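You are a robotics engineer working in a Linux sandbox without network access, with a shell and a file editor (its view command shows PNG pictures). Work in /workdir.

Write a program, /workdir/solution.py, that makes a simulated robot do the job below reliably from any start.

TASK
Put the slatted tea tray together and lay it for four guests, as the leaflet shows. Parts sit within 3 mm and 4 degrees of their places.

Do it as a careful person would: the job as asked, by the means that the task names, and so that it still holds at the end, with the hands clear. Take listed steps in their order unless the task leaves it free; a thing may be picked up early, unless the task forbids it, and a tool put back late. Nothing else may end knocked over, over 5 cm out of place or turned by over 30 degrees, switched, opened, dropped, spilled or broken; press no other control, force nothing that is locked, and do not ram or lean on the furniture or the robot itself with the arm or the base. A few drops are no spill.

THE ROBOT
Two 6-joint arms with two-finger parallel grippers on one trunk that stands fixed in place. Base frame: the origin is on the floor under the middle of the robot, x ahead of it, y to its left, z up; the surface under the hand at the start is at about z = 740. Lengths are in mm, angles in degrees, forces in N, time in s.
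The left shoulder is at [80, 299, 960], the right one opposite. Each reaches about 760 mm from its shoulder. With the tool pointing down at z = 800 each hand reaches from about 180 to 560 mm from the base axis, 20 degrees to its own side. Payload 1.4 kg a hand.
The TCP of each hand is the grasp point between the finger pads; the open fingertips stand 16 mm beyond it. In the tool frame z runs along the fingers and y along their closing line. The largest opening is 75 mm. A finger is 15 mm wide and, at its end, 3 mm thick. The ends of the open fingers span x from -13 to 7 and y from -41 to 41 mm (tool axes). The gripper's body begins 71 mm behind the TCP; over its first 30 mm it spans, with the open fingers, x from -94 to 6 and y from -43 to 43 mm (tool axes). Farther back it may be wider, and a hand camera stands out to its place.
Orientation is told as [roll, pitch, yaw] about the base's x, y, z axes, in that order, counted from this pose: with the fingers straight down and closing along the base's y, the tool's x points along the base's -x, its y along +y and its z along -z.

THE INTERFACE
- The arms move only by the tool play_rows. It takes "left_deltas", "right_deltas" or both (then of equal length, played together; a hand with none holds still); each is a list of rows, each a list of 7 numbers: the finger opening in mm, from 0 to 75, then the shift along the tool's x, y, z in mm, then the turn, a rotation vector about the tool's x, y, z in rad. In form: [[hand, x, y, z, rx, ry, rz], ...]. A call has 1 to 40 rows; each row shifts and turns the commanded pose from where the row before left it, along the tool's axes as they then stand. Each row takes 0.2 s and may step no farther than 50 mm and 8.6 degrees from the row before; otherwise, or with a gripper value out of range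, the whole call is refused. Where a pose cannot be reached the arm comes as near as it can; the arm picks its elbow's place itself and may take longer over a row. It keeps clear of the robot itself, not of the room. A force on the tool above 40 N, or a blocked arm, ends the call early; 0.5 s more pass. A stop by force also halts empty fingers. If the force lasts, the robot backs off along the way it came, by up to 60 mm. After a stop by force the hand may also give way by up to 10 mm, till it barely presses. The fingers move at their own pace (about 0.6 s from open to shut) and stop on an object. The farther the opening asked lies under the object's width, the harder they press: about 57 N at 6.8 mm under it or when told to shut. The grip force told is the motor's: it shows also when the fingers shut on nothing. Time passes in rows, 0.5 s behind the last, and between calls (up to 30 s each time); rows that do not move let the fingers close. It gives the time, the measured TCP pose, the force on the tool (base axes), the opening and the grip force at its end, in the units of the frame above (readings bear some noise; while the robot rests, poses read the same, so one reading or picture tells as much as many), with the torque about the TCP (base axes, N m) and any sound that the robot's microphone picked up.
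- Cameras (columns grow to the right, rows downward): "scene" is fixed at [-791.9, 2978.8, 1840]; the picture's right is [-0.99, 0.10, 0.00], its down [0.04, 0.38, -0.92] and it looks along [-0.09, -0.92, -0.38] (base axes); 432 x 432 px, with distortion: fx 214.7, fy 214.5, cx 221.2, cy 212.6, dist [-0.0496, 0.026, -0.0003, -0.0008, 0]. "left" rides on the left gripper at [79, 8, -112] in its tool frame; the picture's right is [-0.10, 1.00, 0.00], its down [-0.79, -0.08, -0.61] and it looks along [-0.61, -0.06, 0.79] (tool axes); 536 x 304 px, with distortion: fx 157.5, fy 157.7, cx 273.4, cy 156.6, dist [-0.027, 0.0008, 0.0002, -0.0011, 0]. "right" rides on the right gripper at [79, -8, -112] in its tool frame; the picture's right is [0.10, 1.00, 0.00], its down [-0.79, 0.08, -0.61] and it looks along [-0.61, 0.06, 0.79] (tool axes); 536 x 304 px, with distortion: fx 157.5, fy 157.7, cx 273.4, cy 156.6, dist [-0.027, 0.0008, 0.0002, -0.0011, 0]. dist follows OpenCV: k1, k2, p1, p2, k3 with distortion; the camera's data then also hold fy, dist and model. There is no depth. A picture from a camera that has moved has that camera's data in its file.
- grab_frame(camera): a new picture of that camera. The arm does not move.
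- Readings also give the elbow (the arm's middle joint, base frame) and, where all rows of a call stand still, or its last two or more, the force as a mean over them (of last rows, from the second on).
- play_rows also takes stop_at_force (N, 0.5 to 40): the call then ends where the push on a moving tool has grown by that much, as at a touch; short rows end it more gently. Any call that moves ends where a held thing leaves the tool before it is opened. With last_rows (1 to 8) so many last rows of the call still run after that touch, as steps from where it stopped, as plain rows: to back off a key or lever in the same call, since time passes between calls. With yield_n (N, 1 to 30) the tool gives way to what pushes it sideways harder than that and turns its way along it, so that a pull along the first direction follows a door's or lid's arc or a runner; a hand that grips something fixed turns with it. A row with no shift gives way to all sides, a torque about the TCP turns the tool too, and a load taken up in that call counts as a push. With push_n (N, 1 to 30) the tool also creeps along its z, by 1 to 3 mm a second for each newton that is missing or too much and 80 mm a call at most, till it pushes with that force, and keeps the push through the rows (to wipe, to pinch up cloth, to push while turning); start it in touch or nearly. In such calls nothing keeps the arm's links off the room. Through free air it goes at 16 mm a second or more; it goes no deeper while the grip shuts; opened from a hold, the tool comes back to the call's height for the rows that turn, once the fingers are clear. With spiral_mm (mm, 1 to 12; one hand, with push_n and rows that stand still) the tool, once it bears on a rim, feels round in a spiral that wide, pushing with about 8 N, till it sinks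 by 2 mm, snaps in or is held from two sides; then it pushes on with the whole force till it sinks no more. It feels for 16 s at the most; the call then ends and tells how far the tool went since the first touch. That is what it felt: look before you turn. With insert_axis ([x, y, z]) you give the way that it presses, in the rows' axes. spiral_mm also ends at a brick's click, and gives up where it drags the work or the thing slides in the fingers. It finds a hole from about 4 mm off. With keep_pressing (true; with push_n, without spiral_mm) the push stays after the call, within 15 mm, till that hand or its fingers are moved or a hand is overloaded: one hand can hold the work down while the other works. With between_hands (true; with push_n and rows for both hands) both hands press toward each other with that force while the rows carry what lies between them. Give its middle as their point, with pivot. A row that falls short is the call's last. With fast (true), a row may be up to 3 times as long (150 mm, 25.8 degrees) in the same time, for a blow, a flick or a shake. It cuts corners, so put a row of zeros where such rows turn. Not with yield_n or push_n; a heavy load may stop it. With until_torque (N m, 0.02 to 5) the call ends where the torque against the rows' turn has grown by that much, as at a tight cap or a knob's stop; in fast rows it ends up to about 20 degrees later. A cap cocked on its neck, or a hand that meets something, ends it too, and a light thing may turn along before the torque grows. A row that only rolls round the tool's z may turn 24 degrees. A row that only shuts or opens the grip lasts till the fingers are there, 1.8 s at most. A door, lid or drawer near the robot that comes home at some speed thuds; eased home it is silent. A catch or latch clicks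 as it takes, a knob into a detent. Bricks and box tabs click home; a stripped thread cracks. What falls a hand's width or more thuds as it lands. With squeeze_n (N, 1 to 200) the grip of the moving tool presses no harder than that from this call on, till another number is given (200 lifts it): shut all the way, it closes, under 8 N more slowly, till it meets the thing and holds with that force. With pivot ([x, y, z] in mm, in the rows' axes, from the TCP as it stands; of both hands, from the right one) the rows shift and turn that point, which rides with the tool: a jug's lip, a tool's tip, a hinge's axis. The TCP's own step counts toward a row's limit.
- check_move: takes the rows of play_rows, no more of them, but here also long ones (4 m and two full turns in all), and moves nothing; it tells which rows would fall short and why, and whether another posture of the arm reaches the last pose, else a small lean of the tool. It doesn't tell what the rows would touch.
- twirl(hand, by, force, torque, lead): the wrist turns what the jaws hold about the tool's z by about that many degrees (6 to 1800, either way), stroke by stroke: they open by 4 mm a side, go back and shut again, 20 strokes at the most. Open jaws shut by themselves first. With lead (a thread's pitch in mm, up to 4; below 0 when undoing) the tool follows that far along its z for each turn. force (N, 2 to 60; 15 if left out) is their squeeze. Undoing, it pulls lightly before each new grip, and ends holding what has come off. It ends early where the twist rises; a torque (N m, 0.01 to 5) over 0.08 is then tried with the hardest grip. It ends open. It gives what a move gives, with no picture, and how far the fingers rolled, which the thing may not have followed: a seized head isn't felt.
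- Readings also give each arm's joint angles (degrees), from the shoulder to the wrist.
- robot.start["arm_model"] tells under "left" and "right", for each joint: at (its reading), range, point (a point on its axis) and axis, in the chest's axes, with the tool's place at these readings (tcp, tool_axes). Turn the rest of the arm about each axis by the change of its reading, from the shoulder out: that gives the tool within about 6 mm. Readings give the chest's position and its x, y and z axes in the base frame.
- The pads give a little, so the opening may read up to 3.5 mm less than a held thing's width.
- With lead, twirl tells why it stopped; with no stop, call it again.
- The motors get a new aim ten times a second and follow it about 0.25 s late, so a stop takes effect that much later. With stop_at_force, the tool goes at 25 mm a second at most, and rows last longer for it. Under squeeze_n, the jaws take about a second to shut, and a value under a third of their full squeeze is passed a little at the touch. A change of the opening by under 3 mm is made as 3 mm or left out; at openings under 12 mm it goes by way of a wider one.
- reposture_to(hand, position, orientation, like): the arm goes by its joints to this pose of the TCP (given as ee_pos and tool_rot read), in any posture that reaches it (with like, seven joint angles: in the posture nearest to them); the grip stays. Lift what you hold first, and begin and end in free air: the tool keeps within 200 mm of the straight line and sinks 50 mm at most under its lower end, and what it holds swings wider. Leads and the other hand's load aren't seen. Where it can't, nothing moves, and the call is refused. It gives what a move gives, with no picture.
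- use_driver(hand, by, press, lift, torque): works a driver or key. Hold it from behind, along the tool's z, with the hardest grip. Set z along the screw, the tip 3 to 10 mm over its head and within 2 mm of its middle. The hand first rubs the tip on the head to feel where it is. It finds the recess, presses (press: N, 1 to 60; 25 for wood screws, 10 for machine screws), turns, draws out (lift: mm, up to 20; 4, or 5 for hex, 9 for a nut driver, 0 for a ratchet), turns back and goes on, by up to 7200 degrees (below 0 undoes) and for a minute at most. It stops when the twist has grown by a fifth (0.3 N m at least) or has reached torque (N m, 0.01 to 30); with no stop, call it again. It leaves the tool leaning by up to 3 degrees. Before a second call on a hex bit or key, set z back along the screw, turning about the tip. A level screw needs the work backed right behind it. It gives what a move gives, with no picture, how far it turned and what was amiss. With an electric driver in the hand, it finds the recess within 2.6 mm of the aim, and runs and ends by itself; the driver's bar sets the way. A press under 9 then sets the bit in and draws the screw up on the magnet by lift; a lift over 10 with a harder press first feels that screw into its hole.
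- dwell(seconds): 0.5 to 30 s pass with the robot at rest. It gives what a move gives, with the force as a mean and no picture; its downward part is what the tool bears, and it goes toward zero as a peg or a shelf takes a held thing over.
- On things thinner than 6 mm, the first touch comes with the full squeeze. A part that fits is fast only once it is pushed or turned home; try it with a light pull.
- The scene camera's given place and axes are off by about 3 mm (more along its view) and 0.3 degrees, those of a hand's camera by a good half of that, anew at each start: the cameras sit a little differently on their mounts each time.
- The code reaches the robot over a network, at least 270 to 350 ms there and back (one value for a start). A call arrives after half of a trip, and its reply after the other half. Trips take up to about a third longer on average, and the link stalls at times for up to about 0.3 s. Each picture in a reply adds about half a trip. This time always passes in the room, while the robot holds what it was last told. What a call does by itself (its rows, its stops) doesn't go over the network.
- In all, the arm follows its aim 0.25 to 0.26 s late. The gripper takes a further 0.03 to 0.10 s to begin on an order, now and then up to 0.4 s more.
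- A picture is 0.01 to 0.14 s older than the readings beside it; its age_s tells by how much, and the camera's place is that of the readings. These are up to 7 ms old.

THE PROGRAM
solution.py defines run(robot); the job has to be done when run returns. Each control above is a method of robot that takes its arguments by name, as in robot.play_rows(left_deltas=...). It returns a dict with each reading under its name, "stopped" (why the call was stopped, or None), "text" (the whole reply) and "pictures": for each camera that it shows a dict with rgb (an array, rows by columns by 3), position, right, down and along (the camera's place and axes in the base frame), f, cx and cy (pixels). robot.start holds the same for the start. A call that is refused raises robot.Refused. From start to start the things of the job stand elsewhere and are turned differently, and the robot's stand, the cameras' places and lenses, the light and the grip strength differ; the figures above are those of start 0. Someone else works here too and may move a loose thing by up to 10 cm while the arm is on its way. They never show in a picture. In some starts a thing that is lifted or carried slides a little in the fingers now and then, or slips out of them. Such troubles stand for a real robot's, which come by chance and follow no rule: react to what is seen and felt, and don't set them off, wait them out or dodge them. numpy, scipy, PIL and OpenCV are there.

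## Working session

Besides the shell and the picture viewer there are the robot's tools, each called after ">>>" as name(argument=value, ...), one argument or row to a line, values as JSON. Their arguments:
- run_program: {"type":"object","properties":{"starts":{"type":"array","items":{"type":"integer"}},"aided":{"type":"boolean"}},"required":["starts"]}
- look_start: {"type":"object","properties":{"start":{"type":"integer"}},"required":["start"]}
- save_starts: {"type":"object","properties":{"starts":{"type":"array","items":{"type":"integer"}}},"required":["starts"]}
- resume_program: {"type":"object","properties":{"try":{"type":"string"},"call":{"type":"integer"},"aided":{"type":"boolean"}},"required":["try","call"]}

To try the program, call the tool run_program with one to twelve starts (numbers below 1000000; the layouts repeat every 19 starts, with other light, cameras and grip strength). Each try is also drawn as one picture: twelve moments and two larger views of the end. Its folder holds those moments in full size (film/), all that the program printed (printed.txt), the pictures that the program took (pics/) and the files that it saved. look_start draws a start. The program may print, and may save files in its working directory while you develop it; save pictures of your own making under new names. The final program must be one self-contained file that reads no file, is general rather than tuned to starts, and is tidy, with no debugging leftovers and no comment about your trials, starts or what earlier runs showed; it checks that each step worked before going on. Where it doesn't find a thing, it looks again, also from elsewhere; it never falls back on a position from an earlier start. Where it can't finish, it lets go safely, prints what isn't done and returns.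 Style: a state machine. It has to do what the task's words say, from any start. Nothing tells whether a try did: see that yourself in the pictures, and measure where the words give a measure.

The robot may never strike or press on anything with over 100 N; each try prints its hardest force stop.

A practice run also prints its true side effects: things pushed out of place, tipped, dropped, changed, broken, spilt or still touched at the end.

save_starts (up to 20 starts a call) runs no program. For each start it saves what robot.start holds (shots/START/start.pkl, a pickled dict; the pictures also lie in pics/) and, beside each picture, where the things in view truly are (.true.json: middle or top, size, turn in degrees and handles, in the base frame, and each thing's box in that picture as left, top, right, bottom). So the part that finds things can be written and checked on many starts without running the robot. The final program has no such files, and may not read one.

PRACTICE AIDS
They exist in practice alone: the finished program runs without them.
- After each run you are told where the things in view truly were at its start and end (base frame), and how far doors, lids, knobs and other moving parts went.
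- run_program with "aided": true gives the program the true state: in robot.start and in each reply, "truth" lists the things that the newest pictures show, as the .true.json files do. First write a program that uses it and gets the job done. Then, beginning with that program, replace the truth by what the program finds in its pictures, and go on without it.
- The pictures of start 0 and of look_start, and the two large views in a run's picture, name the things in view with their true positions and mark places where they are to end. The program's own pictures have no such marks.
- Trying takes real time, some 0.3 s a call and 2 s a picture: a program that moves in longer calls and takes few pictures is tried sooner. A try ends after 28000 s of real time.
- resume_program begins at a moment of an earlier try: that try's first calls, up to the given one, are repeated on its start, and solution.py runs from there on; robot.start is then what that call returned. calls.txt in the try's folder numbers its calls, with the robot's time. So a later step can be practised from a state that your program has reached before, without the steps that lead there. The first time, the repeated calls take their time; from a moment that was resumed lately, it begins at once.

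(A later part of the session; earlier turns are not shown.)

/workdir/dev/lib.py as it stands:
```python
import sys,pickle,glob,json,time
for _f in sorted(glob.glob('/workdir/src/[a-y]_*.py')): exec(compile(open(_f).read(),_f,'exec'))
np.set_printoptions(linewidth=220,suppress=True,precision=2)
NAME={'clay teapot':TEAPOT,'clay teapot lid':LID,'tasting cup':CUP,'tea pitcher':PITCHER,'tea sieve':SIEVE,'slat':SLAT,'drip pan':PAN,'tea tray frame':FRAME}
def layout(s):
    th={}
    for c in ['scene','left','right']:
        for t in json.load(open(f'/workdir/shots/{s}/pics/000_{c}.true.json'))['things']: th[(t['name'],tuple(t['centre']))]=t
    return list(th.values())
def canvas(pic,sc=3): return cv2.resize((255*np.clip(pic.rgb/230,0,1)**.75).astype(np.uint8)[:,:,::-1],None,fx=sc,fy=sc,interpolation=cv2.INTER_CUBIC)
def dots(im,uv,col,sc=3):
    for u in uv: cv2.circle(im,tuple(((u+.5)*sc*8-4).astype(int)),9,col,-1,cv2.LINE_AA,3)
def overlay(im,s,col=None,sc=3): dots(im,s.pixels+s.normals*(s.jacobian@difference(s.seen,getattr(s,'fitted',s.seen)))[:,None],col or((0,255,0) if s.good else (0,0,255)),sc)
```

```bash
cd /workdir; cat src/g_job.py
```

```text
# --------------------------------------------------------------------------------------------------------------- job

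class Goal:
    """A place that the leaflet gives for a part, in the axes of what it sits on. From `entry` above it the way down is
    narrow, and `play` is how closely the part has to be lined up there."""

    def __init__(self, name, shape, base, place, entry, play):
        self.name, self.shape, self.base, self.place, self.entry, self.play = name, shape, base, place, entry, play
        self.gap = 2.5 if shape is SLAT and base else 4.5
        self.part, self.tries, self.done = None, 0, False

    @property
    def pose(self):
        return self.place if self.base is None else self.base.pose @ self.place

    def misses(self, part):
        """How far a part is off sideways, in height, in turn and in lean."""
        off = inverse(self.pose) @ part.pose
        return length(off[:2, 3]), off[2, 3], abs(wrap(heading(off), self.shape.period)) if self.shape.period else 0.0, lean(off)

    def is_met_by(self, part, allowance=0.0):
        aside, above, turned, leaning = self.misses(part)
        within = min(2.7, (2.5 if self.entry > 10 else 1.8) + 0.2 * self.tries + allowance)
        return not part.lost and aside < within and turned < within + 0.7 and abs(above) < 3 and leaning < 4


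def leaflet_steps(world):
    frame, top = world.frame, FRAME.height
    (teapot,), (pitcher,) = world.of(TEAPOT), world.of(PITCHER)
    return [Goal("drip pan", PAN, frame, flat(0, 0, FRAME.floor), 19, 1.2),
            *[Goal(f"slat {i + 1}", SLAT, frame, flat(40 * i - 100, 0, FRAME.ledge_top), 16, 0.7) for i in range(6)],
            Goal("pitcher", PITCHER, frame, flat(60, 35, top, 180), 7, 0.9),
            Goal("teapot", TEAPOT, frame, flat(-60, 35, top), 7, 0.9),
            Goal("sieve", SIEVE, pitcher, flat(0, 0, PITCHER.height - 13), 18, 0.9),
            Goal("lid", LID, teapot, flat(0, 0, TEAPOT.height - 8), 13, 0.8),
            *[Goal(f"cup {i + 1}", CUP, frame, flat(62 * i - 93, -47, top), 7, 1.0) for i in range(4)]]


class Job:
    """The state machine: each state is a method that returns the next one."""

    def __init__(self, robot):
        self.robot, self.hands = robot, [Hand(robot, "left"), Hand(robot, "right")]
        self.world = World(self.hands)
        self.goals = leaflet_steps(self.world)
        self.hand, self.parked = self.hands[0], set()
        self.goal = self.stop = self.part = self.grips = self.grip = self.turn = None
        self.banned, self.searches, self.troubles = [], 0, 0

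    def run(self):
        state = self.survey
        while state:
            try:
                state = state()
            except Trouble as trouble:
                print(f"{state.__name__}: {trouble}")
                self.troubles += 1
                state = self.recover if self.troubles < 25 else self.give_up if state != self.give_up else None
        undone = [goal.name for goal in self.goals if not goal.done]
        print("Not done: " + ", ".join(undone) if undone else "The tray is laid.")

    # ---- states

    def survey(self):
        for hand in self.hands:
            hand.anchor()
            self.world.look(hand, self.robot.start["pictures"][hand.side])
        for hand in self.hands:
            self.sweep(hand, 480, (-40, -5, 30, 65))
        return self.choose

    def choose(self):
        """Take the first step that is not done, and the part for it that is easiest to get."""
        goal = next((goal for goal in self.goals if not goal.done), None)
        if goal is None:
            return self.inspect
        if goal is not self.goal:
            self.goal, self.banned, self.searches = goal, [], 0
        taken = [other.part for other in self.goals if other.done]
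        parts = [part for part in self.world.of(goal.shape) if part not in taken and not part.lost]
        if goal.base.lost or not parts:
            return self.search
        for other, part in product(self.goals, parts):
            if other.shape is goal.shape and not other.done and other.is_met_by(part):
                self.settle(other, part)
                return self.choose
        if goal.tries > 7:
            return self.give_up
        plans = {part: Planner(self.world, part).plan(goal.pose, self.banned) for part in parts}
        self.part = min(plans, key=lambda part: plans[part].cost - 1000 * (part.pose[2, 3] > TABLE + 5) - 40 * (part is self.part))
        cost, self.hand, self.grips, self.grip, spot = plans[self.part]
        if cost == np.inf:
            print(f"no way to take a {goal.shape.name} to its place")
            return self.search
        self.stop = goal if spot is None else Goal("table", goal.shape, None, spot, 8, 3.0)
        return self.reach

    def search(self):
        """Look round again, from other places each time."""
        self.searches += 1
        if self.searches > 5:
            return self.give_up
        lost = [part for part in self.world.parts if part.lost and part.shape in (self.goal.shape, self.goal.base.shape)]
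        for part in lost:
            for spin in (0, 50, -50) if part.local is not None else ():
                if part.lost:
                    self.view(part.pose[:3, 3], 230, spin)
        for hand in self.hands:
            if any(part.lost for part in lost) or not lost:
                self.sweep(hand, (330, 620, 230)[self.searches % 3], np.arange(-70, 95, 32) + 5 * self.searches)
        return self.choose

    def reach(self):
        """Bring the open hand over the part and make sure that the part is still there."""
        hand, part, grips = self.hand, self.part, self.grips
        self.use(hand)
        planned = part.pose
        hand.opening = Planner(self.world, part).pick_opening(grips)
        hand.follow(Planner(self.world).route(hand, raised(self.grasp_pose(), grips.entry + 40)))
        for _ in range(2):
            self.world.look(hand)
            if part.in_view or part.lost:
                break
            hand.rise(25)
        else:
            part.misses += 1
        change = inverse(planned) @ part.pose
        if part.lost or length(change[:2, 3]) > 15 or part.shape.period and abs(wrap(heading(change))) > 15:
            return self.choose
        if Planner(self.world, part).pick_costs(hand, grips, part.resting, hand.opening)[self.grip] == np.inf:
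            self.banned.append((hand, grips, self.grip))
            return self.choose if len(self.banned) < 20 else self.give_up
        return self.grasp

    def grasp(self):
        hand, part, grips, world = self.hand, self.part, self.grips, self.world
        for height, play in ((grips.entry, 2.0), (0, 1.5)):
            if not self.line_up(lambda: raised(self.grasp_pose(), height), play, 4):
                raise Trouble(f"the {part.shape.name} is not where it was")
        hand.fingers(0, squeeze_n=grips.squeeze)
        if not self.holds():
            self.banned.append((hand, grips, self.grip))
            raise Trouble(f"the fingers closed to {hand.width} mm on the {part.shape.name}")
        world.attach(part, hand)
        world.blur(part, (1, 1.5, 0.7, 1, 1, 1.5))
        give = difference(grips.approach[self.grip], grips.held[self.grip])
        options = [inverse(nudge(give * share)) @ part.local for share in (1, 0.66, 0.33, 0)]
        hand.rise(max(35, self.goal.entry + 15), 40)
        if length(give) > 1:
            world.pick_likeliest(hand, hand.picture(), part, options)
            world.blur(part, LOOSE / 2)
        return self.carry

    def carry(self):
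        hand, part, stop = self.hand, self.part, self.stop
        self.world.look(hand)
        if not self.holds():
            raise Trouble(f"the {part.shape.name} has left the fingers")
        planner = Planner(self.world, part)
        self.turn = planner.turn_for(hand, stop.pose, self.grips.release)
        if self.turn is None:
            return self.put_aside
        hand.follow(planner.route(hand, raised(self.place_pose(), stop.entry + (32 if part.shape is PAN else 18))), 110)
        self.world.blur(part, (1, 0.2, 1, 0.3, 1.5, 0.3))
        self.world.look(hand)
        if stop.base and stop.base.lost:
            return self.put_aside
        return self.set_down

    def put_aside(self):
        """Find a spot on the table for a held part that cannot go to its place as it is held."""
        planner = Planner(self.world, self.part)
        spots = planner.free_spots()
        costs = planner.costs(self.hand, spots @ inverse(self.part.local), self.grips.release)
        if not len(spots) or costs.min() == np.inf:
            return self.give_up
        spot = spots[np.argmin(costs + 0.03 * length(spots[:, :2, 3] - self.part.pose[:2, 3]))]
        self.stop = Goal("table", self.part.shape, None, spot, 8, 3.0)
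        return self.carry

    def set_down(self):
        """Line the part up just over its place and lower it, until it is seen to sit there."""
        hand, part, stop = self.hand, self.part, self.stop
        stop.tries += 1
        for attempt in range(6):
            self.line_up(lambda: raised(self.place_pose(), stop.entry), stop.play, 6)
            if not self.holds():
                raise Trouble(f"the {part.shape.name} has left the fingers")
            hand.shift(raised(self.place_pose(), -3.5), 14, learn=False)
            self.world.look(hand)
            if stop.entry > 10 and stop.misses(part)[1] > stop.gap:
                self.feel_in()
            aside, above, turned, _ = stop.misses(part)
            if above < stop.gap and aside < max(stop.play, 1.3) + 0.15 * attempt + (stop.entry > 10) and turned < 1.5 + stop.play:
                return self.let_go
            hand.rise(stop.entry + 6, 30)
            self.world.look(hand)
        if stop.base is None:
            hand.shift(raised(self.place_pose(), -3.5), 14, learn=False)
            return self.let_go
        self.banned.append((hand, self.grips, self.grip))
        return self.put_aside

    def let_go(self):
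        hand, part, stop = self.hand, self.part, self.stop
        self.world.attach(part, stop.base)
        self.world.blur(part, (0.8, 0.8, 1.5, 1.5, 1.5, 1))
        if part.shape is not SLAT or stop.base is None:
            self.world.seat(part, stop.place[2, 3])
        hand.fingers(self.grips.release)
        hand.rise(self.grips.entry + 8, 30)
        return self.check

    def check(self):
        """Look at the part that was let go, from two heights."""
        self.hand.opening = WIDE_OPEN
        for height in (10, 35):
            self.hand.rise(height)
            self.world.look(self.hand)
        return self.choose

    def inspect(self):
        """Look the finished tray over, and go back to whatever has shifted."""
        for x in (-50, 50):
            self.view(apply(self.world.frame.pose, np.array([[x, 0, FRAME.height]]))[0], 220)
        for goal in self.goals:
            goal.done = goal.shape in (PAN, SLAT) or goal.is_met_by(goal.part, 0.5)
        return self.finish if all(goal.done for goal in self.goals) else self.choose

    def finish(self):
        for hand in self.hands:
            self.park(hand)

    def recover(self):
        """After trouble: carry on with a part that is still held, or else open the hand, back off and look again."""
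        hand, part = self.hand, self.part
        if part and part.parent is hand:
            if self.holds():
                self.world.blur(part, LOOSE / 2)
                hand.rise(20, 30)
                return self.carry
            self.world.drop(part)
        if hand.opening < WIDE_OPEN:
            hand.fingers(hand.opening or self.grips.opening)
        hand.rise(max(0, min(70, TABLE + 200 - hand.pose[2, 3])), 40)
        hand.opening = WIDE_OPEN
        self.world.look(hand)
        return self.choose

    def give_up(self):
        """Set down what is held, open the hand and move clear."""
        hand, part = self.hand, self.part
        if part and part.parent is hand:
            gap = -Planner(self.world, part).depths(apply(part.pose, sole(part.shape)), 0)[0]
            hand.shift(raised(hand.pose, -gap - 1), 25, learn=False)
            self.world.attach(part, None)
            hand.fingers(self.grips.release)
            hand.rise(self.grips.entry + 20, 30)
        return self.finish

    # ---- what the states are made of

    def grasp_pose(self):
        return self.part.resting @ self.grips.approach[self.grip]

    def place_pose(self):
        return self.stop.pose @ self.turn @ inverse(self.part.local)

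    def holds(self):
        return -6 < self.hand.width - self.grips.width < (12 if self.grips.least_cost else 3.5) and self.hand.width > 2

    def settle(self, goal, part):
        goal.part, goal.done, part.covered = part, True, part.shape is PAN
        self.world.attach(part, goal.base)
        self.world.seat(part, goal.place[2, 3])

    def line_up(self, target, play, tries):
        """Move to a pose that the pictures keep correcting; each correction is made on a short way down from above,
        since the joints stick in very small steps. Returns whether the part stayed in its place."""
        hand, first = self.hand, target()
        for attempt in range(tries):
            if attempt:
                hand.shift(raised(target(), 8), 40, learn=False)
            hand.shift(target(), 25 if attempt else 40)
            self.world.look(hand)
            if self.part.lost or length(target()[:3, 3] - first[:3, 3]) > 12:
                return False
            off = target() @ inverse(hand.pose)
            ends = apply(hand.pose, np.zeros((1, 3))) if self.part.parent is not hand else apply(self.part.pose, sole(self.part.shape))
            if length((apply(off, ends) - ends)[:, :2]).max() < play and abs((apply(off, ends) - ends)[:, 2].mean()) < 2:
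                break
        return True

    def feel_in(self):
        """Slide a part that has caught on an edge round its place, bearing lightly on it, so that it drops in."""
        hand, angle = self.hand, np.radians(np.arange(0, 720, 45))
        radius = 3.5 * np.sin(angle / 4) ** 0.5
        way = [flat(r * np.cos(a), r * np.sin(a), -5) @ self.place_pose() for r, a in zip(radius, angle)]
        hand.follow(hand.joints_for(np.array(way + [raised(self.place_pose(), -3)]))[0], 10, learn=False)
        self.world.blur(self.part, (0.7, 0.3, 0.7, 0.5, 2, 0.5))
        self.world.blur(self.stop.base, (1, 1, 0, 0, 0, 0.5))
        self.world.look(hand)

    def use(self, hand):
        """Make room for one arm by parking the other."""
        for other in self.hands:
            if other is not hand:
                self.park(other)
        self.hand = hand
        self.parked.discard(hand)

    def park(self, hand):
        if hand not in self.parked:
            self.hand, hand.opening = hand, WIDE_OPEN
            hand.follow(Planner(self.world).route(hand, flat(205, 510 * hand.sign, 1000, 55 * hand.sign) @ pose(R=DOWN)), 200)
            self.parked.add(hand)

    def view(self, point, height, spin=0.0, hands=None):
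        """Look at a point with the nearest hand that can."""
        planner = Planner(self.world)
        for hand in hands or sorted(self.hands, key=lambda hand: length(point - hand.shoulder)):
            tool = planner.viewpoint(hand, point, height, spin)
            if tool is not None:
                self.use(hand)
                hand.opening = WIDE_OPEN
                hand.follow(planner.route(hand, tool), 200)
                return self.world.look(hand)

    def sweep(self, hand, radius, bearings):
        for bearing in bearings:
            self.view(turn(2, hand.sign * bearing) @ (radius, 0, TABLE - hand.shoulder[2]) + hand.shoulder, 330, hands=[hand])


def run(robot):
    Job(robot).run()
```

```bash
cd /workdir; ls runs; ls runs/012_start11; head -c 9000 runs/012_start8/printed.txt | cut -c1-190 | head -60
```

```text
002_start4
003_start0
004_start12
005_start11
005_start17
005_start6
006_start17
007_start0
008_start0
009_start0
009_start15
009_start7
010_start7
011_start1
012_start11
012_start16
012_start8
calls.txt
film
film.png
log.pkl
pics
printed.txt
solution.py
     0s survey 
      0 l see 12F   
      0 r see  7    
      5 l see  8    
      7 l see 10F   
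      9 l see  9F   
     11 l see  3    
     14 r see  8F   
     16 r see  6F   
     18 r see  0    
     20 r see  0    
    35s reach drip pan left fam 0 at [354.6 581.2 740. ] tilt 0 to drip pan [332.4 337.7]
     23 l see  9F P1.00   grasp [-0.5  6.5 61.8 -0.4 -1.5 -0.1] T[329.0, 597.0, 752.0] 1.0 0
    41s grasp 
     25 l see  8F P1.00   grasp [ 0.7  2.  23.3  0.2 -0.1 -0.4] T[329.0, 597.0, 752.0] 1.0 0
     28 l see  8F P1.00   grasp [-2.3  2.1 21.4 -0.6 -0.6 -0.1] T[329.0, 597.0, 752.0] 1.0 0
     31 l see  8F P1.00   grasp [ 0.6 -2.3 25.   0.3  0.4  0. ] T[329.0, 597.0, 752.0] 1.0 0
     34 l see  8F P1.00   grasp [ 0.2  0.  25.  -0.1 -0.  -0.1] T[329.0, 597.0, 752.0] 1.0 0
     36 l see  7F -- ['drip pan']  grasp [-0.2  0.5 -0.8 -0.2 -0.1 -0.1] T[329.0, 597.0, 752.0] 1.0 0
grasp: the drip pan is not where it was
    56s recover 
     39 l see  9F P1.00   T[329.0, 597.0, 752.0] 1.0 0
    60s reach drip pan left fam 0 at [357.6 581.8 740. ] tilt 0 to drip pan [334.6 336.2]
     41 l see  9F P1.00   grasp [ 3.7 -1.6 64.9  0.4  0.6 -0.3] T[329.0, 597.0, 752.0] 1.0 0
    62s grasp 
     43 l see  8F P1.00   grasp [-0.8  0.5 23.   0.  -0.  -0.2] T[329.0, 597.0, 752.0] 1.0 0
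     45 l see  7F -- ['drip pan']  grasp [-0.5 -0.4 -0.1 -0.  -0.  -0.2] T[329.0, 597.0, 752.0] 1.0 0
grasp: the drip pan is not where it was
    67s recover 
     48 l see  8F P1.00   T[329.0, 597.0, 752.0] 1.0 0
    72s reach drip pan left fam 0 at [357.7 581.9 740.1] tilt 0 to drip pan [334.7 336. ]
     50 l see  9F P1.00   grasp [-0.8 -0.7 62.1 -0.2 -0.2  0.2] T[329.0, 597.0, 752.0] 1.0 0
    74s grasp 
     52 l see  8F P1.00   grasp [-1.2 -0.1 24.5 -0.   0.1  0.1] T[329.0, 597.0, 752.0] 1.0 0
     54 l see  7F -- ['drip pan']  grasp [-0.9  1.  -0.7 -0.1 -0.2 -0. ] T[329.0, 597.0, 752.0] 1.0 0
grasp: the drip pan is not where it was
    79s recover 
     57 l see  9F P1.00   T[329.0, 597.0, 752.0] 1.0 0
    84s reach drip pan left fam 0 at [357.6 582.  740.1] tilt 0 to drip pan [334.8 335.9]
     59 l see  9F P1.00   grasp [ 0.9  0.9 65.   0.1  0.  -0.1] T[329.0, 597.0, 752.0] 1.0 0
    86s grasp 
     61 l see  8F P1.00   grasp [ 0.7  0.4 22.5  0.1  0.1 -0.1] T[329.0, 597.0, 752.0] 1.0 0
     63 l see  7F -- ['drip pan']  grasp [ 1.  -0.5 -0.2  0.   0.1 -0.2] T[329.0, 597.0, 752.0] 1.0 0
grasp: the drip pan is not where it was
    91s recover 
     66 l see  8F P1.00   T[329.0, 597.0, 752.0] 1.0 0
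    96s reach drip pan left fam 0 at [357.6 582.1 740.1] tilt 0 to drip pan [334.9 335.8]
     68 l see  9F P1.00   grasp [ 0.4 -0.9 64.1  0.3  0.5 -0. ] T[329.0, 597.0, 752.0] 1.0 0
    98s grasp 
     70 l see  8F P1.00   grasp [ 0.   0.  23.3 -0.3 -0.1 -0. ] T[329.0, 597.0, 752.0] 1.0 0
     72 l see  8F P1.00   grasp [-10.9   1.3  -4.5  -0.3  -0.1  -0. ]
     75 l see  8F P0.92   grasp [ 1.2 -1.5  1.1  0.1  0.  -0. ]
     78 l see  7F P1.00   grasp [ 2.3 -1.   5.8  0.4  0.4 -0.1]
     81 l see  7F -- ['drip pan']  grasp [ 1.3  0.2  1.2  0.   0.1 -0.1]
grasp: the drip pan is not where it was
   113s recover 
     84 l see  9F P1.00   T[329.0, 597.0, 752.0] 1.0 0
   118s reach drip pan left fam 0 at [357.7 582.3 740.6] tilt 0 to drip pan [334.9 335.8]
     86 l see  9F P1.00   grasp [ 0.1  0.5 61.9  0.  -0.1  0. ] T[329.0, 597.0, 752.0] 1.0 0
   120s grasp 
```

```bash
cd /workdir; grep -v "^ *[0-9]* [lr] see" runs/012_start11/printed.txt | cut -c1-170 | head -170
```

```text
     0s survey 
    33s reach drip pan right fam 0 at [355.1 -10.3 740. ] tilt 0 to drip pan [ 313.4 -250. ]
    40s grasp 
grasp: the drip pan is not where it was
    45s recover 
    50s reach drip pan right fam 0 at [355.2  -9.8 740. ] tilt 0 to drip pan [ 313.4 -250.1]
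    52s grasp 
grasp: the drip pan is not where it was
    56s recover 
    61s reach drip pan right fam 0 at [355.2  -9.5 740. ] tilt 0 to drip pan [ 313.6 -250.1]
    63s grasp 
grasp: the drip pan is not where it was
    68s recover 
    73s reach drip pan right fam 0 at [355.1  -9.3 740. ] tilt 0 to drip pan [ 313.5 -250.1]
    74s grasp 
grasp: the drip pan is not where it was
    79s recover 
    84s reach drip pan right fam 0 at [355.1  -9.2 740. ] tilt 0 to drip pan [ 313.6 -250.1]
    86s grasp 
grasp: the drip pan is not where it was
    97s recover 
   102s reach drip pan right fam 0 at [355.1  -8.9 740. ] tilt 0 to drip pan [ 313.6 -250. ]
   104s grasp 
grasp: the drip pan is not where it was
   108s recover 
   113s reach drip pan right fam 0 at [355.1  -8.7 740. ] tilt 0 to drip pan [ 313.7 -249.9]
   115s grasp 
grasp: the drip pan is not where it was
   120s recover 
   124s reach drip pan right fam 0 at [355.1  -8.6 740. ] tilt 0 to drip pan [ 313.7 -249.8]
   126s grasp 
grasp: the drip pan is not where it was
   131s recover 
   136s reach drip pan right fam 0 at [355.   -8.6 740. ] tilt 0 to drip pan [ 313.6 -249.8]
   138s grasp 
grasp: the drip pan is not where it was
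   142s recover 
   147s reach drip pan right fam 0 at [355.   -8.6 740. ] tilt 0 to drip pan [ 313.6 -249.8]
   149s grasp 
grasp: the drip pan is not where it was
   154s recover 
   159s reach drip pan right fam 0 at [355.   -8.6 740. ] tilt 0 to drip pan [ 313.6 -249.8]
   160s grasp 
grasp: the drip pan is not where it was
   165s recover 
   170s reach drip pan right fam 0 at [355.   -8.5 740. ] tilt 0 to drip pan [ 313.6 -249.8]
   172s grasp 
grasp: the drip pan is not where it was
   177s recover 
   181s reach drip pan right fam 0 at [355.   -8.5 740. ] tilt 0 to drip pan [ 313.6 -249.8]
   183s grasp 
grasp: the drip pan is not where it was
   195s recover 
   199s reach drip pan right fam 0 at [355.   -8.4 740. ] tilt 0 to drip pan [ 313.6 -249.7]
   201s grasp 
grasp: the drip pan is not where it was
   206s recover 
   211s reach drip pan right fam 0 at [355.   -8.4 740. ] tilt 0 to drip pan [ 313.6 -249.7]
   213s grasp 
grasp: the drip pan is not where it was
   218s recover 
   222s reach drip pan right fam 0 at [355.   -8.3 740. ] tilt 0 to drip pan [ 313.7 -249.7]
   224s grasp 
grasp: the drip pan is not where it was
   229s recover 
   234s reach drip pan right fam 0 at [355.   -8.3 740. ] tilt 0 to drip pan [ 313.7 -249.7]
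   236s grasp 
grasp: the drip pan is not where it was
   247s recover 
   251s reach drip pan right fam 0 at [355.   -8.2 740. ] tilt 0 to drip pan [ 313.7 -249.6]
   253s grasp 
grasp: the drip pan is not where it was
   258s recover 
   263s reach drip pan right fam 0 at [355.   -8.2 740. ] tilt 0 to drip pan [ 313.8 -249.6]
   265s grasp 
grasp: the drip pan is not where it was
   270s recover 
   274s reach drip pan right fam 0 at [355.   -8.3 740. ] tilt 0 to drip pan [ 313.6 -249.7]
   276s grasp 
   286s carry width 5.7
   291s set_down 
   311s check width 15.7
   314s reach slat 1 right fam 0 at [ 291.5 -515.9  740. ] tilt 0 to slat 1 [ 312.5 -149.8]
   322s grasp 
   335s carry width 29.1
   340s set_down 
   356s check width 32.0
   360s reach slat 2 right fam 0 at [ 350.3 -505.4  740.2] tilt 0 to slat 2 [ 312.4 -188.9]
   365s grasp 
   374s carry width 29.1
   379s set_down 
   391s check width 32.2
   395s reach slat 3 right fam 0 at [ 224.2 -531.   740.1] tilt 0 to slat 3 [ 312.3 -228.5]
   400s grasp 
   412s carry width 29.1
   418s set_down 
   439s check width 32.2
   443s reach slat 4 right fam 0 at [ 403.9 -528.8  740. ] tilt 0 to slat 4 [ 311.6 -268.6]
   448s grasp 
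   467s carry width 29.1
   472s set_down 
   488s check width 32.2
   491s reach slat 5 right fam 0 at [ 458.8 -533.2  739.8] tilt 0 to slat 5 [ 311.3 -308.6]
   496s grasp 
   511s carry width 29.1
   516s set_down 
   528s feel_in 
   538s check width 32.1
   542s reach slat 6 right fam 0 at [ 532.3 -499.6  739.7] tilt 10 to slat 6 [ 310.9 -348.9]
   546s grasp 
   555s carry width 29.1
   560s set_down 
   569s check width 32.2
   572s reach slat 6 right fam 0 at [ 308.7 -347.5  778.4] tilt 0 to slat 6 [ 311.2 -348.6]
   574s grasp 
   583s carry width 29.1
   585s set_down 
   606s feel_in 
   635s feel_in 
   653s check width 32.1
   656s reach pitcher right fam 0 at [ 390.  -682.6  740.2] tilt 10 to pitcher [ 346.8 -308.3]
   660s grasp 
   674s carry width 56.8
   TEXT 501 ['stopped in row 12 (right hand): the held thing left the tool; the commanded pose is now the measured one']
carry: the right arm was stopped: stopped in row 12 (right hand): the held thing left the tool; the commanded pose is now the measured one
   680s recover 
   684s search 
   744s search 
   800s search 
   858s search 
   917s search 
   976s search 
   976s give_up 
   976s finish 
Not done: pitcher, teapot, sieve, lid, cup 1, cup 2, cup 3, cup 4
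SUMMARY troubles 20 [('slat 6', 2), ('pitcher', 0), ('teapot', 0), ('sieve', 0), ('lid', 0), ('cup 1', 0), ('cup 2', 0), ('cup 3', 0), ('cup 4', 0)] undone ['pitcher', 't
```

```bash
cd /workdir; python3 dev/runlib.py 012_start8 s 34 36 72 75
```

```text
(no output)
```

View /workdir/v/a.png

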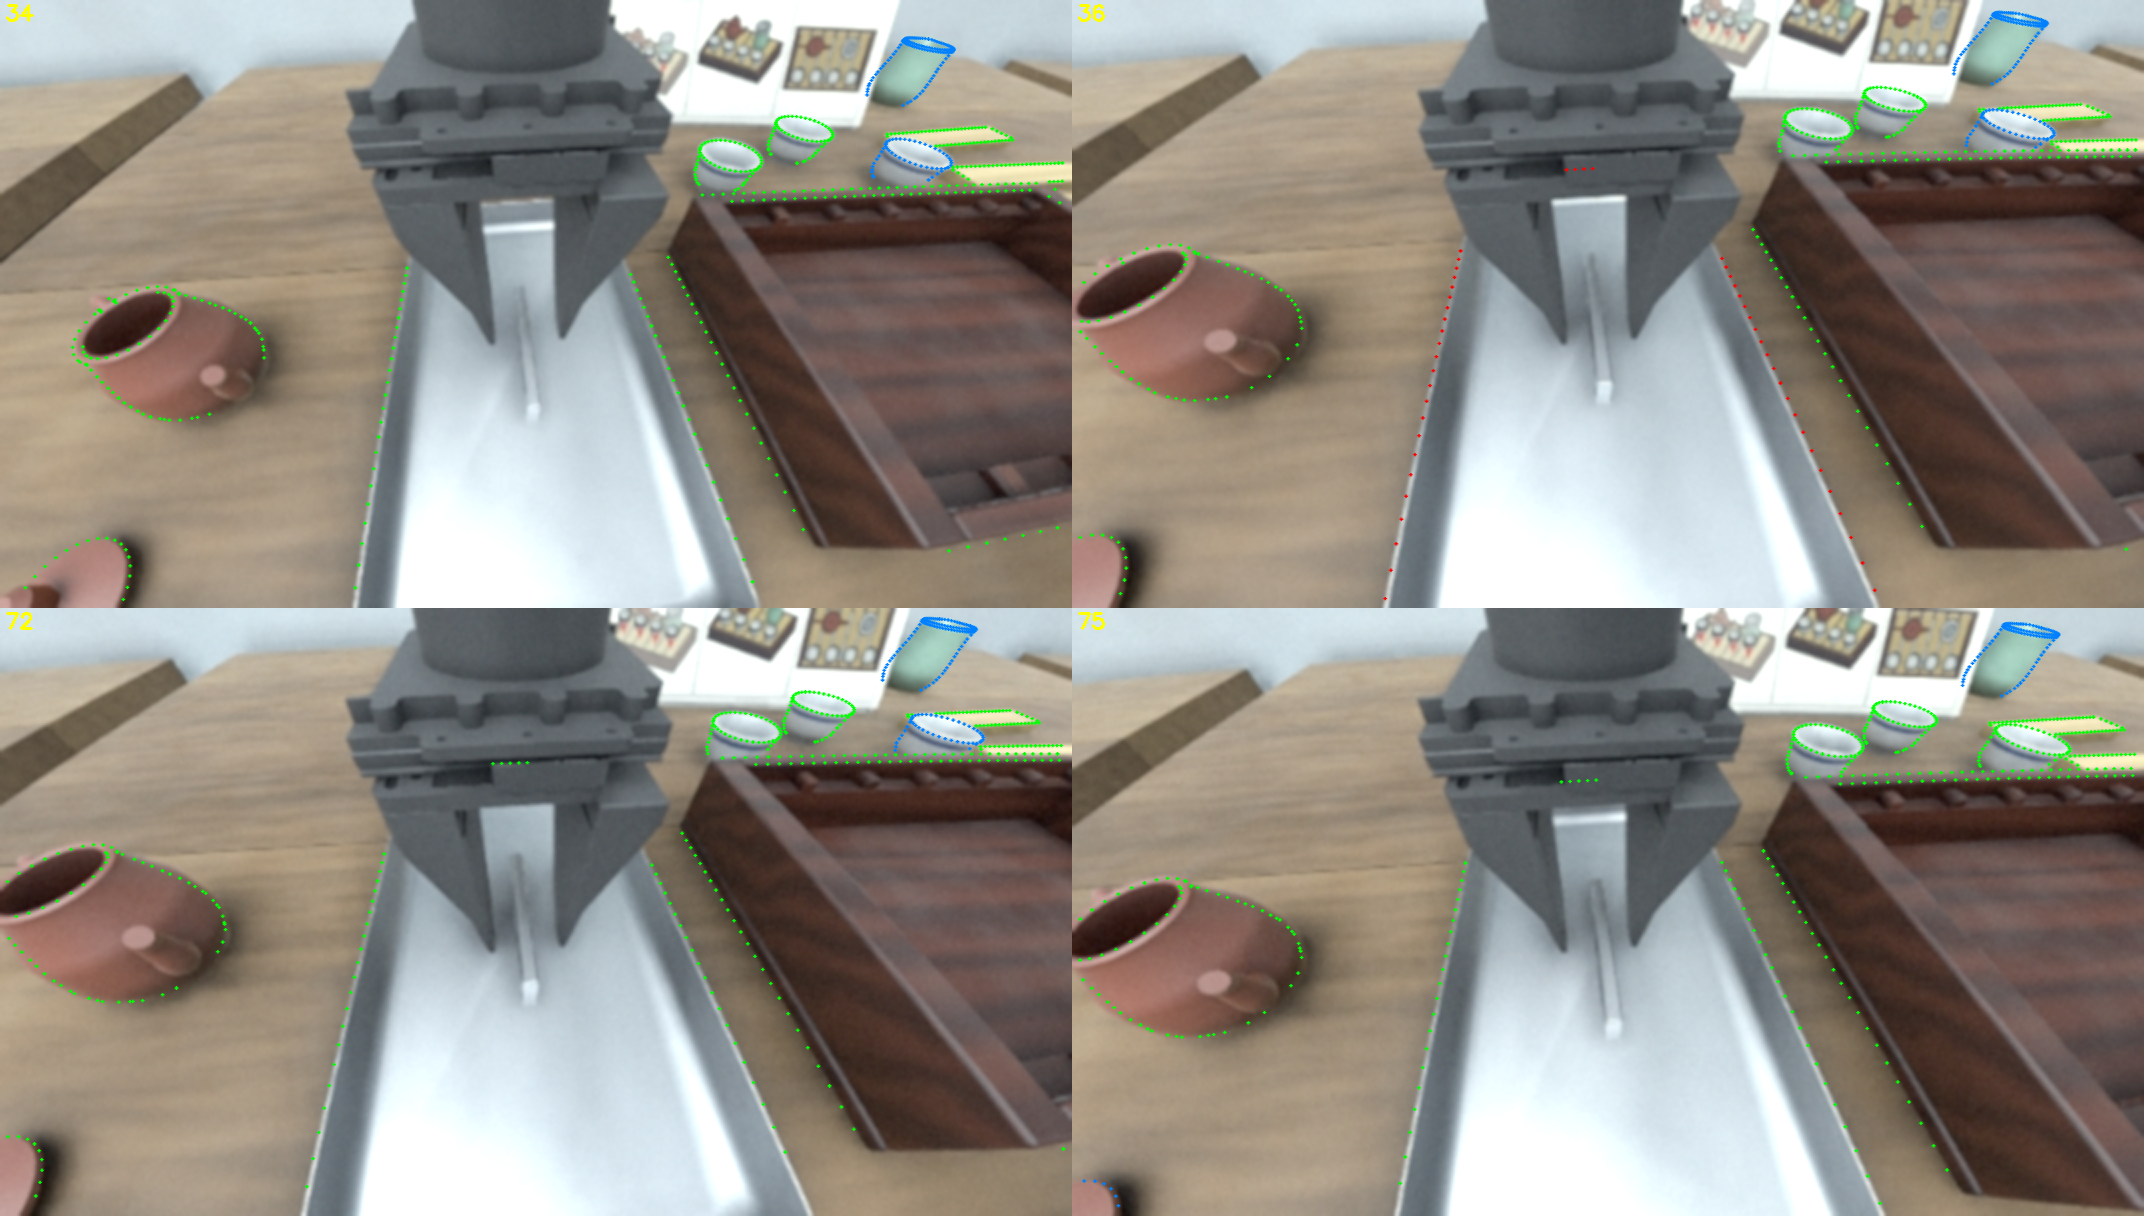

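```bash
cd /workdir; grep -c "TEXT.*left the tool" runs/*/printed.txt | tr '\n' ' '; echo; grep -h "TEXT" runs/0{07,08,09,10,11,12}*/printed.txt | cut -c1-200 | sed 's/TEXT [0-9]*//' | sort | uniq -c | sort -rn | head; grep -n -A22 "656s reach pitcher" runs/012_start11/printed.txt | cut -c1-200; tail -5 runs/012_start11/calls.txt | cut -c1-200
```

```text
runs/003_start0/printed.txt:0 runs/004_start12/printed.txt:0 runs/005_start11/printed.txt:0 runs/005_start17/printed.txt:0 runs/005_start6/printed.txt:0 runs/006_start17/printed.txt:0 runs/007_start0/printed.txt:0 runs/008_start0/printed.txt:0 runs/009_start0/printed.txt:0 runs/009_start15/printed.txt:0 runs/009_start7/printed.txt:0 runs/010_start7/printed.txt:0 runs/011_start1/printed.txt:2 runs/012_start11/printed.txt:1 runs/012_start16/printed.txt:0 runs/012_start8/printed.txt:0 
     81     ["left joints allow a turn about the tool's z of: [30.0, -210.0]"]
     71     ["left joints allow a turn about the tool's z of: [90.0, -150.0]"]
     53     ["left joints allow a turn about the tool's z of: [20.0, -220.0]"]
     50     ["left joints allow a turn about the tool's z of: [50.0, -190.0]"]
     50     ["left joints allow a turn about the tool's z of: [150.0, -90.0]"]
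     50     ["left joints allow a turn about the tool's z of: [120.0, -120.0]"]
     46     ["left joints allow a turn about the tool's z of: [180.0, -60.0]"]
     45     ["left joints allow a turn about the tool's z of: [210.0, -30.0]"]
     40     ["left joints allow a turn about the tool's z of: [100.0, -140.0]"]
     39     ["left joints allow a turn about the tool's z of: [190.0, -50.0]"]
325:   656s reach pitcher right fam 0 at [ 390.  -682.6  740.2] tilt 10 to pitcher [ 346.8 -308.3]
326-    490 r see  9F P0.93   grasp [ 17.9  -1.1 100.8  -0.3  -0.1   0.4] T[401.0, -684.0, 773.0] 139.0 0
327-   660s grasp 
328-    492 r see  9F P0.92   grasp [12.4  0.6 61.1  0.   0.2  0.1] T[401.0, -684.0, 773.0] 139.0 0
329-    494 r see  9F P0.96   grasp [ 1.   1.4  2.7 -0.4  0.3  0.2] T[401.0, -684.0, 773.0] 139.0 0
330-    497 r see 10F P0.90   grasp [-0.7 -0.1 -0.5 -0.2  0.1 -0.1] T[401.0, -684.0, 773.0] 139.0 0
331-   674s carry width 56.8
332-    500 r see 10F P0.90   inhand [ 1.5 -0.1  1.2 -0.  -0.4 -1. ]
333-   TEXT 501 ['stopped in row 12 (right hand): the held thing left the tool; the commanded pose is now the measured one']
334-carry: the right arm was stopped: stopped in row 12 (right hand): the held thing left the tool; the commanded pose is now the measured one
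335-   680s recover 
336-    505 r see 11F -- ['pitcher'] 
337-   684s search 
338-    507 r see 10F -- ['pitcher'] 
339-    509 r see  8F -- ['pitcher'] 
340-    511 r see  2  -- ['pitcher'] 
341-    514 l see  7F -- ['pitcher'] 
342-    516 l see  8F -- ['pitcher'] 
343-    518 l see  0  -- ['pitcher'] 
344-    520 l see  0  -- ['pitcher'] 
345-    522 l see  0  -- ['pitcher'] 
346-    524 l see  0  -- ['pitcher'] 
347-    527 r see  2  -- ['pitcher'] 
662 973.1 s play_rows
663 973.4 s grab_frame
664 976.1 s play_rows
665 976.4 s grab_frame
666 980.0 s play_rows
```

```bash
cd /workdir; grep -v "^ *[0-9]* [lr] see" runs/012_start16/printed.txt | cut -c1-150 | awk 'NR<4 || /reach/' | head -60
```

```text
     0s survey 
    38s reach drip pan left fam 0 at [334.4 619.8 740. ] tilt 0 to drip pan [313.2 346.7]
    44s grasp 
    57s reach drip pan left fam 0 at [337.5 621.4 740.1] tilt 0 to drip pan [315.  345.9]
    69s reach drip pan left fam 0 at [337.5 622.  740.1] tilt 0 to drip pan [315.  346.1]
    85s reach drip pan left fam 0 at [337.5 622.3 740.2] tilt 0 to drip pan [315. 346.]
    97s reach drip pan left fam 0 at [337.4 622.4 740.2] tilt 0 to drip pan [315.  345.9]
   109s reach drip pan left fam 0 at [337.3 622.5 740.2] tilt 0 to drip pan [315.  345.9]
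   121s reach drip pan left fam 0 at [337.3 622.6 740.3] tilt 0 to drip pan [315.1 345.8]
   133s reach drip pan left fam 0 at [337.2 622.7 740.3] tilt 0 to drip pan [315.  345.7]
   145s reach drip pan left fam 0 at [337.1 622.7 740.3] tilt 0 to drip pan [315.  345.6]
   181s reach slat 1 left fam 0 at [283.6  60.8 740. ] tilt 0 to slat 1 [316.1 446.1]
   237s reach slat 2 left fam 0 at [343.7 105.8 740.2] tilt 0 to slat 2 [314.4 406.6]
   314s reach slat 3 left fam 0 at [398.1  96.3 740.1] tilt 0 to slat 3 [313.9 367.4]
   368s reach slat 4 left fam 0 at [518.9 164.4 739.8] tilt 0 to slat 4 [313.5 327.5]
   442s reach slat 5 left fam 0 at [458.   68.8 739.9] tilt 0 to slat 5 [313.4 287.7]
   501s reach slat 6 left fam 0 at [218.3 112.2 740.3] tilt 10 to slat 6 [312.6 247.3]
   512s reach slat 6 left fam 0 at [218.2 112.2 740.3] tilt 10 to slat 6 [312.5 247.4]
   527s reach slat 6 left fam 0 at [218.1 112.3 740.3] tilt 10 to slat 6 [312.4 247.5]
   543s reach slat 6 left fam 0 at [217.7 114.8 751.6] tilt 20 to slat 6 [312.4 247.5]
   553s reach slat 6 left fam 0 at [217.6 114.8 752. ] tilt 20 to slat 6 [312.4 247.5]
   566s reach slat 6 left fam 0 at [217.3 115.  753. ] tilt 20 to slat 6 [312.5 247.6]
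   582s reach slat 6 left fam 0 at [216.9 114.8 752.9] tilt 0 to slat 6 [312.6 247.7]
   590s reach slat 6 left fam 0 at [216.8 114.5 752.3] tilt 10 to slat 6 [312.5 247.8]
   607s reach slat 6 left fam 0 at [217.  114.3 752.4] tilt 10 to slat 6 [312.6 247.8]
   624s reach slat 6 left fam 0 at [217.1 114.1 752.4] tilt 10 to slat 6 [312.8 247.9]
   636s reach slat 6 left fam 0 at [217.3 113.9 752.4] tilt 10 to slat 6 [312.8 247.9]
   649s reach slat 6 left fam 0 at [217.3 113.7 752.5] tilt 10 to slat 6 [312.9 247.9]
   661s reach slat 6 left fam 0 at [217.4 113.6 752.7] tilt 10 to slat 6 [313.1 248. ]
   674s reach slat 6 left fam 0 at [217.5 113.4 752.7] tilt 10 to slat 6 [313.2 248.1]
   687s reach slat 6 left fam 0 at [217.5 113.3 752.8] tilt 10 to slat 6 [313.2 248.1]
   703s reach slat 6 left fam 0 at [217.6 113.2 752.8] tilt 10 to slat 6 [313.3 248.1]
   716s reach slat 6 left fam 0 at [217.6 113.1 752.9] tilt 10 to slat 6 [313.4 248.1]
   728s reach slat 6 left fam 0 at [217.7 113.1 752.9] tilt 10 to slat 6 [313.4 248.1]
   739s reach slat 6 left fam 0 at [217.7 112.9 752.9] tilt 10 to slat 6 [313.5 248.1]
```

```bash
cd /workdir; grep -A28 "501s reach slat 6" runs/012_start16/printed.txt | cut -c1-170; grep -B2 -A12 "left the tool" runs/011_start1/printed.txt | cut -c1-150 | head -50
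```

```text
   501s reach slat 6 left fam 0 at [218.3 112.2 740.3] tilt 10 to slat 6 [312.6 247.3]
    357 l see  1  -- ['slat']  grasp [-8.9  2.  54.9 -0.6 -0.  -0.1] T[228.0, 112.0, 746.0] -3.0 0
   506s search 
    359 l see  5F P1.00   T[228.0, 112.0, 746.0] -3.0 0
   512s reach slat 6 left fam 0 at [218.2 112.2 740.3] tilt 10 to slat 6 [312.5 247.4]
    361 l see  3F P0.52   grasp [-9.8  2.9 53.4 -0.7  0.1 -0. ] T[228.0, 112.0, 746.0] -3.0 0
   519s grasp 
    363 l see  1  -- ['slat']  grasp [-3.3 -0.1 15.5 -0.1  0.1 -0.2] T[228.0, 112.0, 746.0] -3.0 0
grasp: the slat is not where it was
   522s recover 
    366 l see  3F P1.00   T[228.0, 112.0, 746.0] -3.0 0
   527s reach slat 6 left fam 0 at [218.1 112.3 740.3] tilt 10 to slat 6 [312.4 247.5]
    368 l see  3F P0.80   grasp [-11.6   1.4  45.4  -0.3  -0.1  -0.1] T[228.0, 112.0, 746.0] -3.0 0
   530s grasp 
    370 l see  2  P0.70   grasp [-3.4 -1.9 12.8  0.2  0.2 -0.5] T[228.0, 112.0, 746.0] -3.0 0
    373 l see  2  P0.71   grasp [-2.3  0.8 14.4 -0.2 -0.1  0.2] T[228.0, 112.0, 746.0] -3.0 0
    375 l see  2  -- ['slat']  grasp [ 0.7 -0.4  0.3 -0.1 -0.2  0.2] T[228.0, 112.0, 746.0] -3.0 0
grasp: the slat is not where it was
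   538s recover 
    378 l see  3F P0.65   T[228.0, 112.0, 746.0] -3.0 0
   543s reach slat 6 left fam 0 at [217.7 114.8 751.6] tilt 20 to slat 6 [312.4 247.5]
    380 l see  2  P0.67   grasp [-19.3   3.2  50.9  -0.3  -0.1  -0.2] T[228.0, 112.0, 746.0] -3.0 0
   545s grasp 
    382 l see  1  -- ['slat']  grasp [-3.9 -2.1 14.6  0.1 -0.1  0.4] T[228.0, 112.0, 746.0] -3.0 0
grasp: the slat is not where it was
   548s recover 
    385 l see  1  P0.92   T[228.0, 112.0, 746.0] -3.0 0
   553s reach slat 6 left fam 0 at [217.6 114.8 752. ] tilt 20 to slat 6 [312.4 247.5]
    387 l see  2  P0.72   grasp [-19.4   2.9  52.2  -0.4  -0.1   0.2] T[228.0, 112.0, 746.0] -3.0 0
    155 l see  5  P0.85   grasp [ 0.3  0.2  0.7  0.2 -0.  -0.3]
   TEXT 156 ["left joints allow a turn about the tool's z of: [70.0, -170.0]"]
   TEXT 157 ["left joints allow a turn about the tool's z of: [70.0, -170.0]", 'stopped in row 6 (left hand): the held thing left the tool; the comman
grasp: the left arm was stopped: stopped in row 6 (left hand): the held thing left the tool; the commanded pose is now the measured one
   246s recover 
   TEXT 159 ["left joints allow a turn about the tool's z of: [70.0, -170.0]"]
   TEXT 160 ["left joints allow a turn about the tool's z of: [70.0, -170.0]"]
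    161 l see  6F P0.89  
   251s reach slat 3 left at [299.6 103.5 767. ] tilt 0 to slat 3 [325.6 363.8]
   TEXT 162 ["left joints allow a turn about the tool's z of: [70.0, -180.0]"]
    163 l see  6F P0.86   grasp [-0.1  1.8 55.8 -0.   0.2 -0. ]
   253s grasp 
   TEXT 164 ["left joints allow a turn about the tool's z of: [70.0, -180.0]"]
    165 l see  6F P0.83   grasp [-0.8  1.7 15.5 -0.2 -0.   0.2]
   TEXT 166 ["left joints allow a turn about the tool's z of: [70.0, -180.0]"]
   TEXT 167 ["left joints allow a turn about the tool's z of: [70.0, -180.0]"]
--
   360s carry width 29.1
    238 l see  8F P0.94   inhand [ 1.   0.  -0.   0.1  0.2  0.5]
   TEXT 239 ["left joints allow a turn about the tool's z of: [200.0, -40.0]", 'stopped in row 6 (left hand): the held thing left the tool; the comman
carry: the left arm was stopped: stopped in row 6 (left hand): the held thing left the tool; the commanded pose is now the measured one
   363s recover 
   TEXT 241 ["left joints allow a turn about the tool's z of: [200.0, -40.0]"]
   TEXT 242 ["left joints allow a turn about the tool's z of: [200.0, -40.0]"]
    243 l see  9F P1.00  
   368s reach slat 4 left at [507.2 109.1 740. ] tilt 0 to slat 4 [325.2 323.3]
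   TEXT 244 ["left joints allow a turn about the tool's z of: [220.0, -20.0]"]
    245 l see  8F P1.00 ['cup']  grasp [ 0.5  1.3 56.7 -0.2  0.   0.3]
   371s grasp 
   TEXT 246 ["left joints allow a turn about the tool's z of: [220.0, -20.0]"]
    247 l see  8F P1.00 ['cup']  grasp [-0.5 -0.9 14.1  0.1 -0.2 -0.3]
   TEXT 248 ["left joints allow a turn about the tool's z of: [220.0, -20.0]"]
    249 l see  8F P1.00 ['cup']  grasp [31.   0.4  1.9 -0.2 -0.1 -0.2]
```

```bash
cd /workdir; python3 dev/runlib.py 012_start16 s 357 363 370 378
```

```text
(no output)
```

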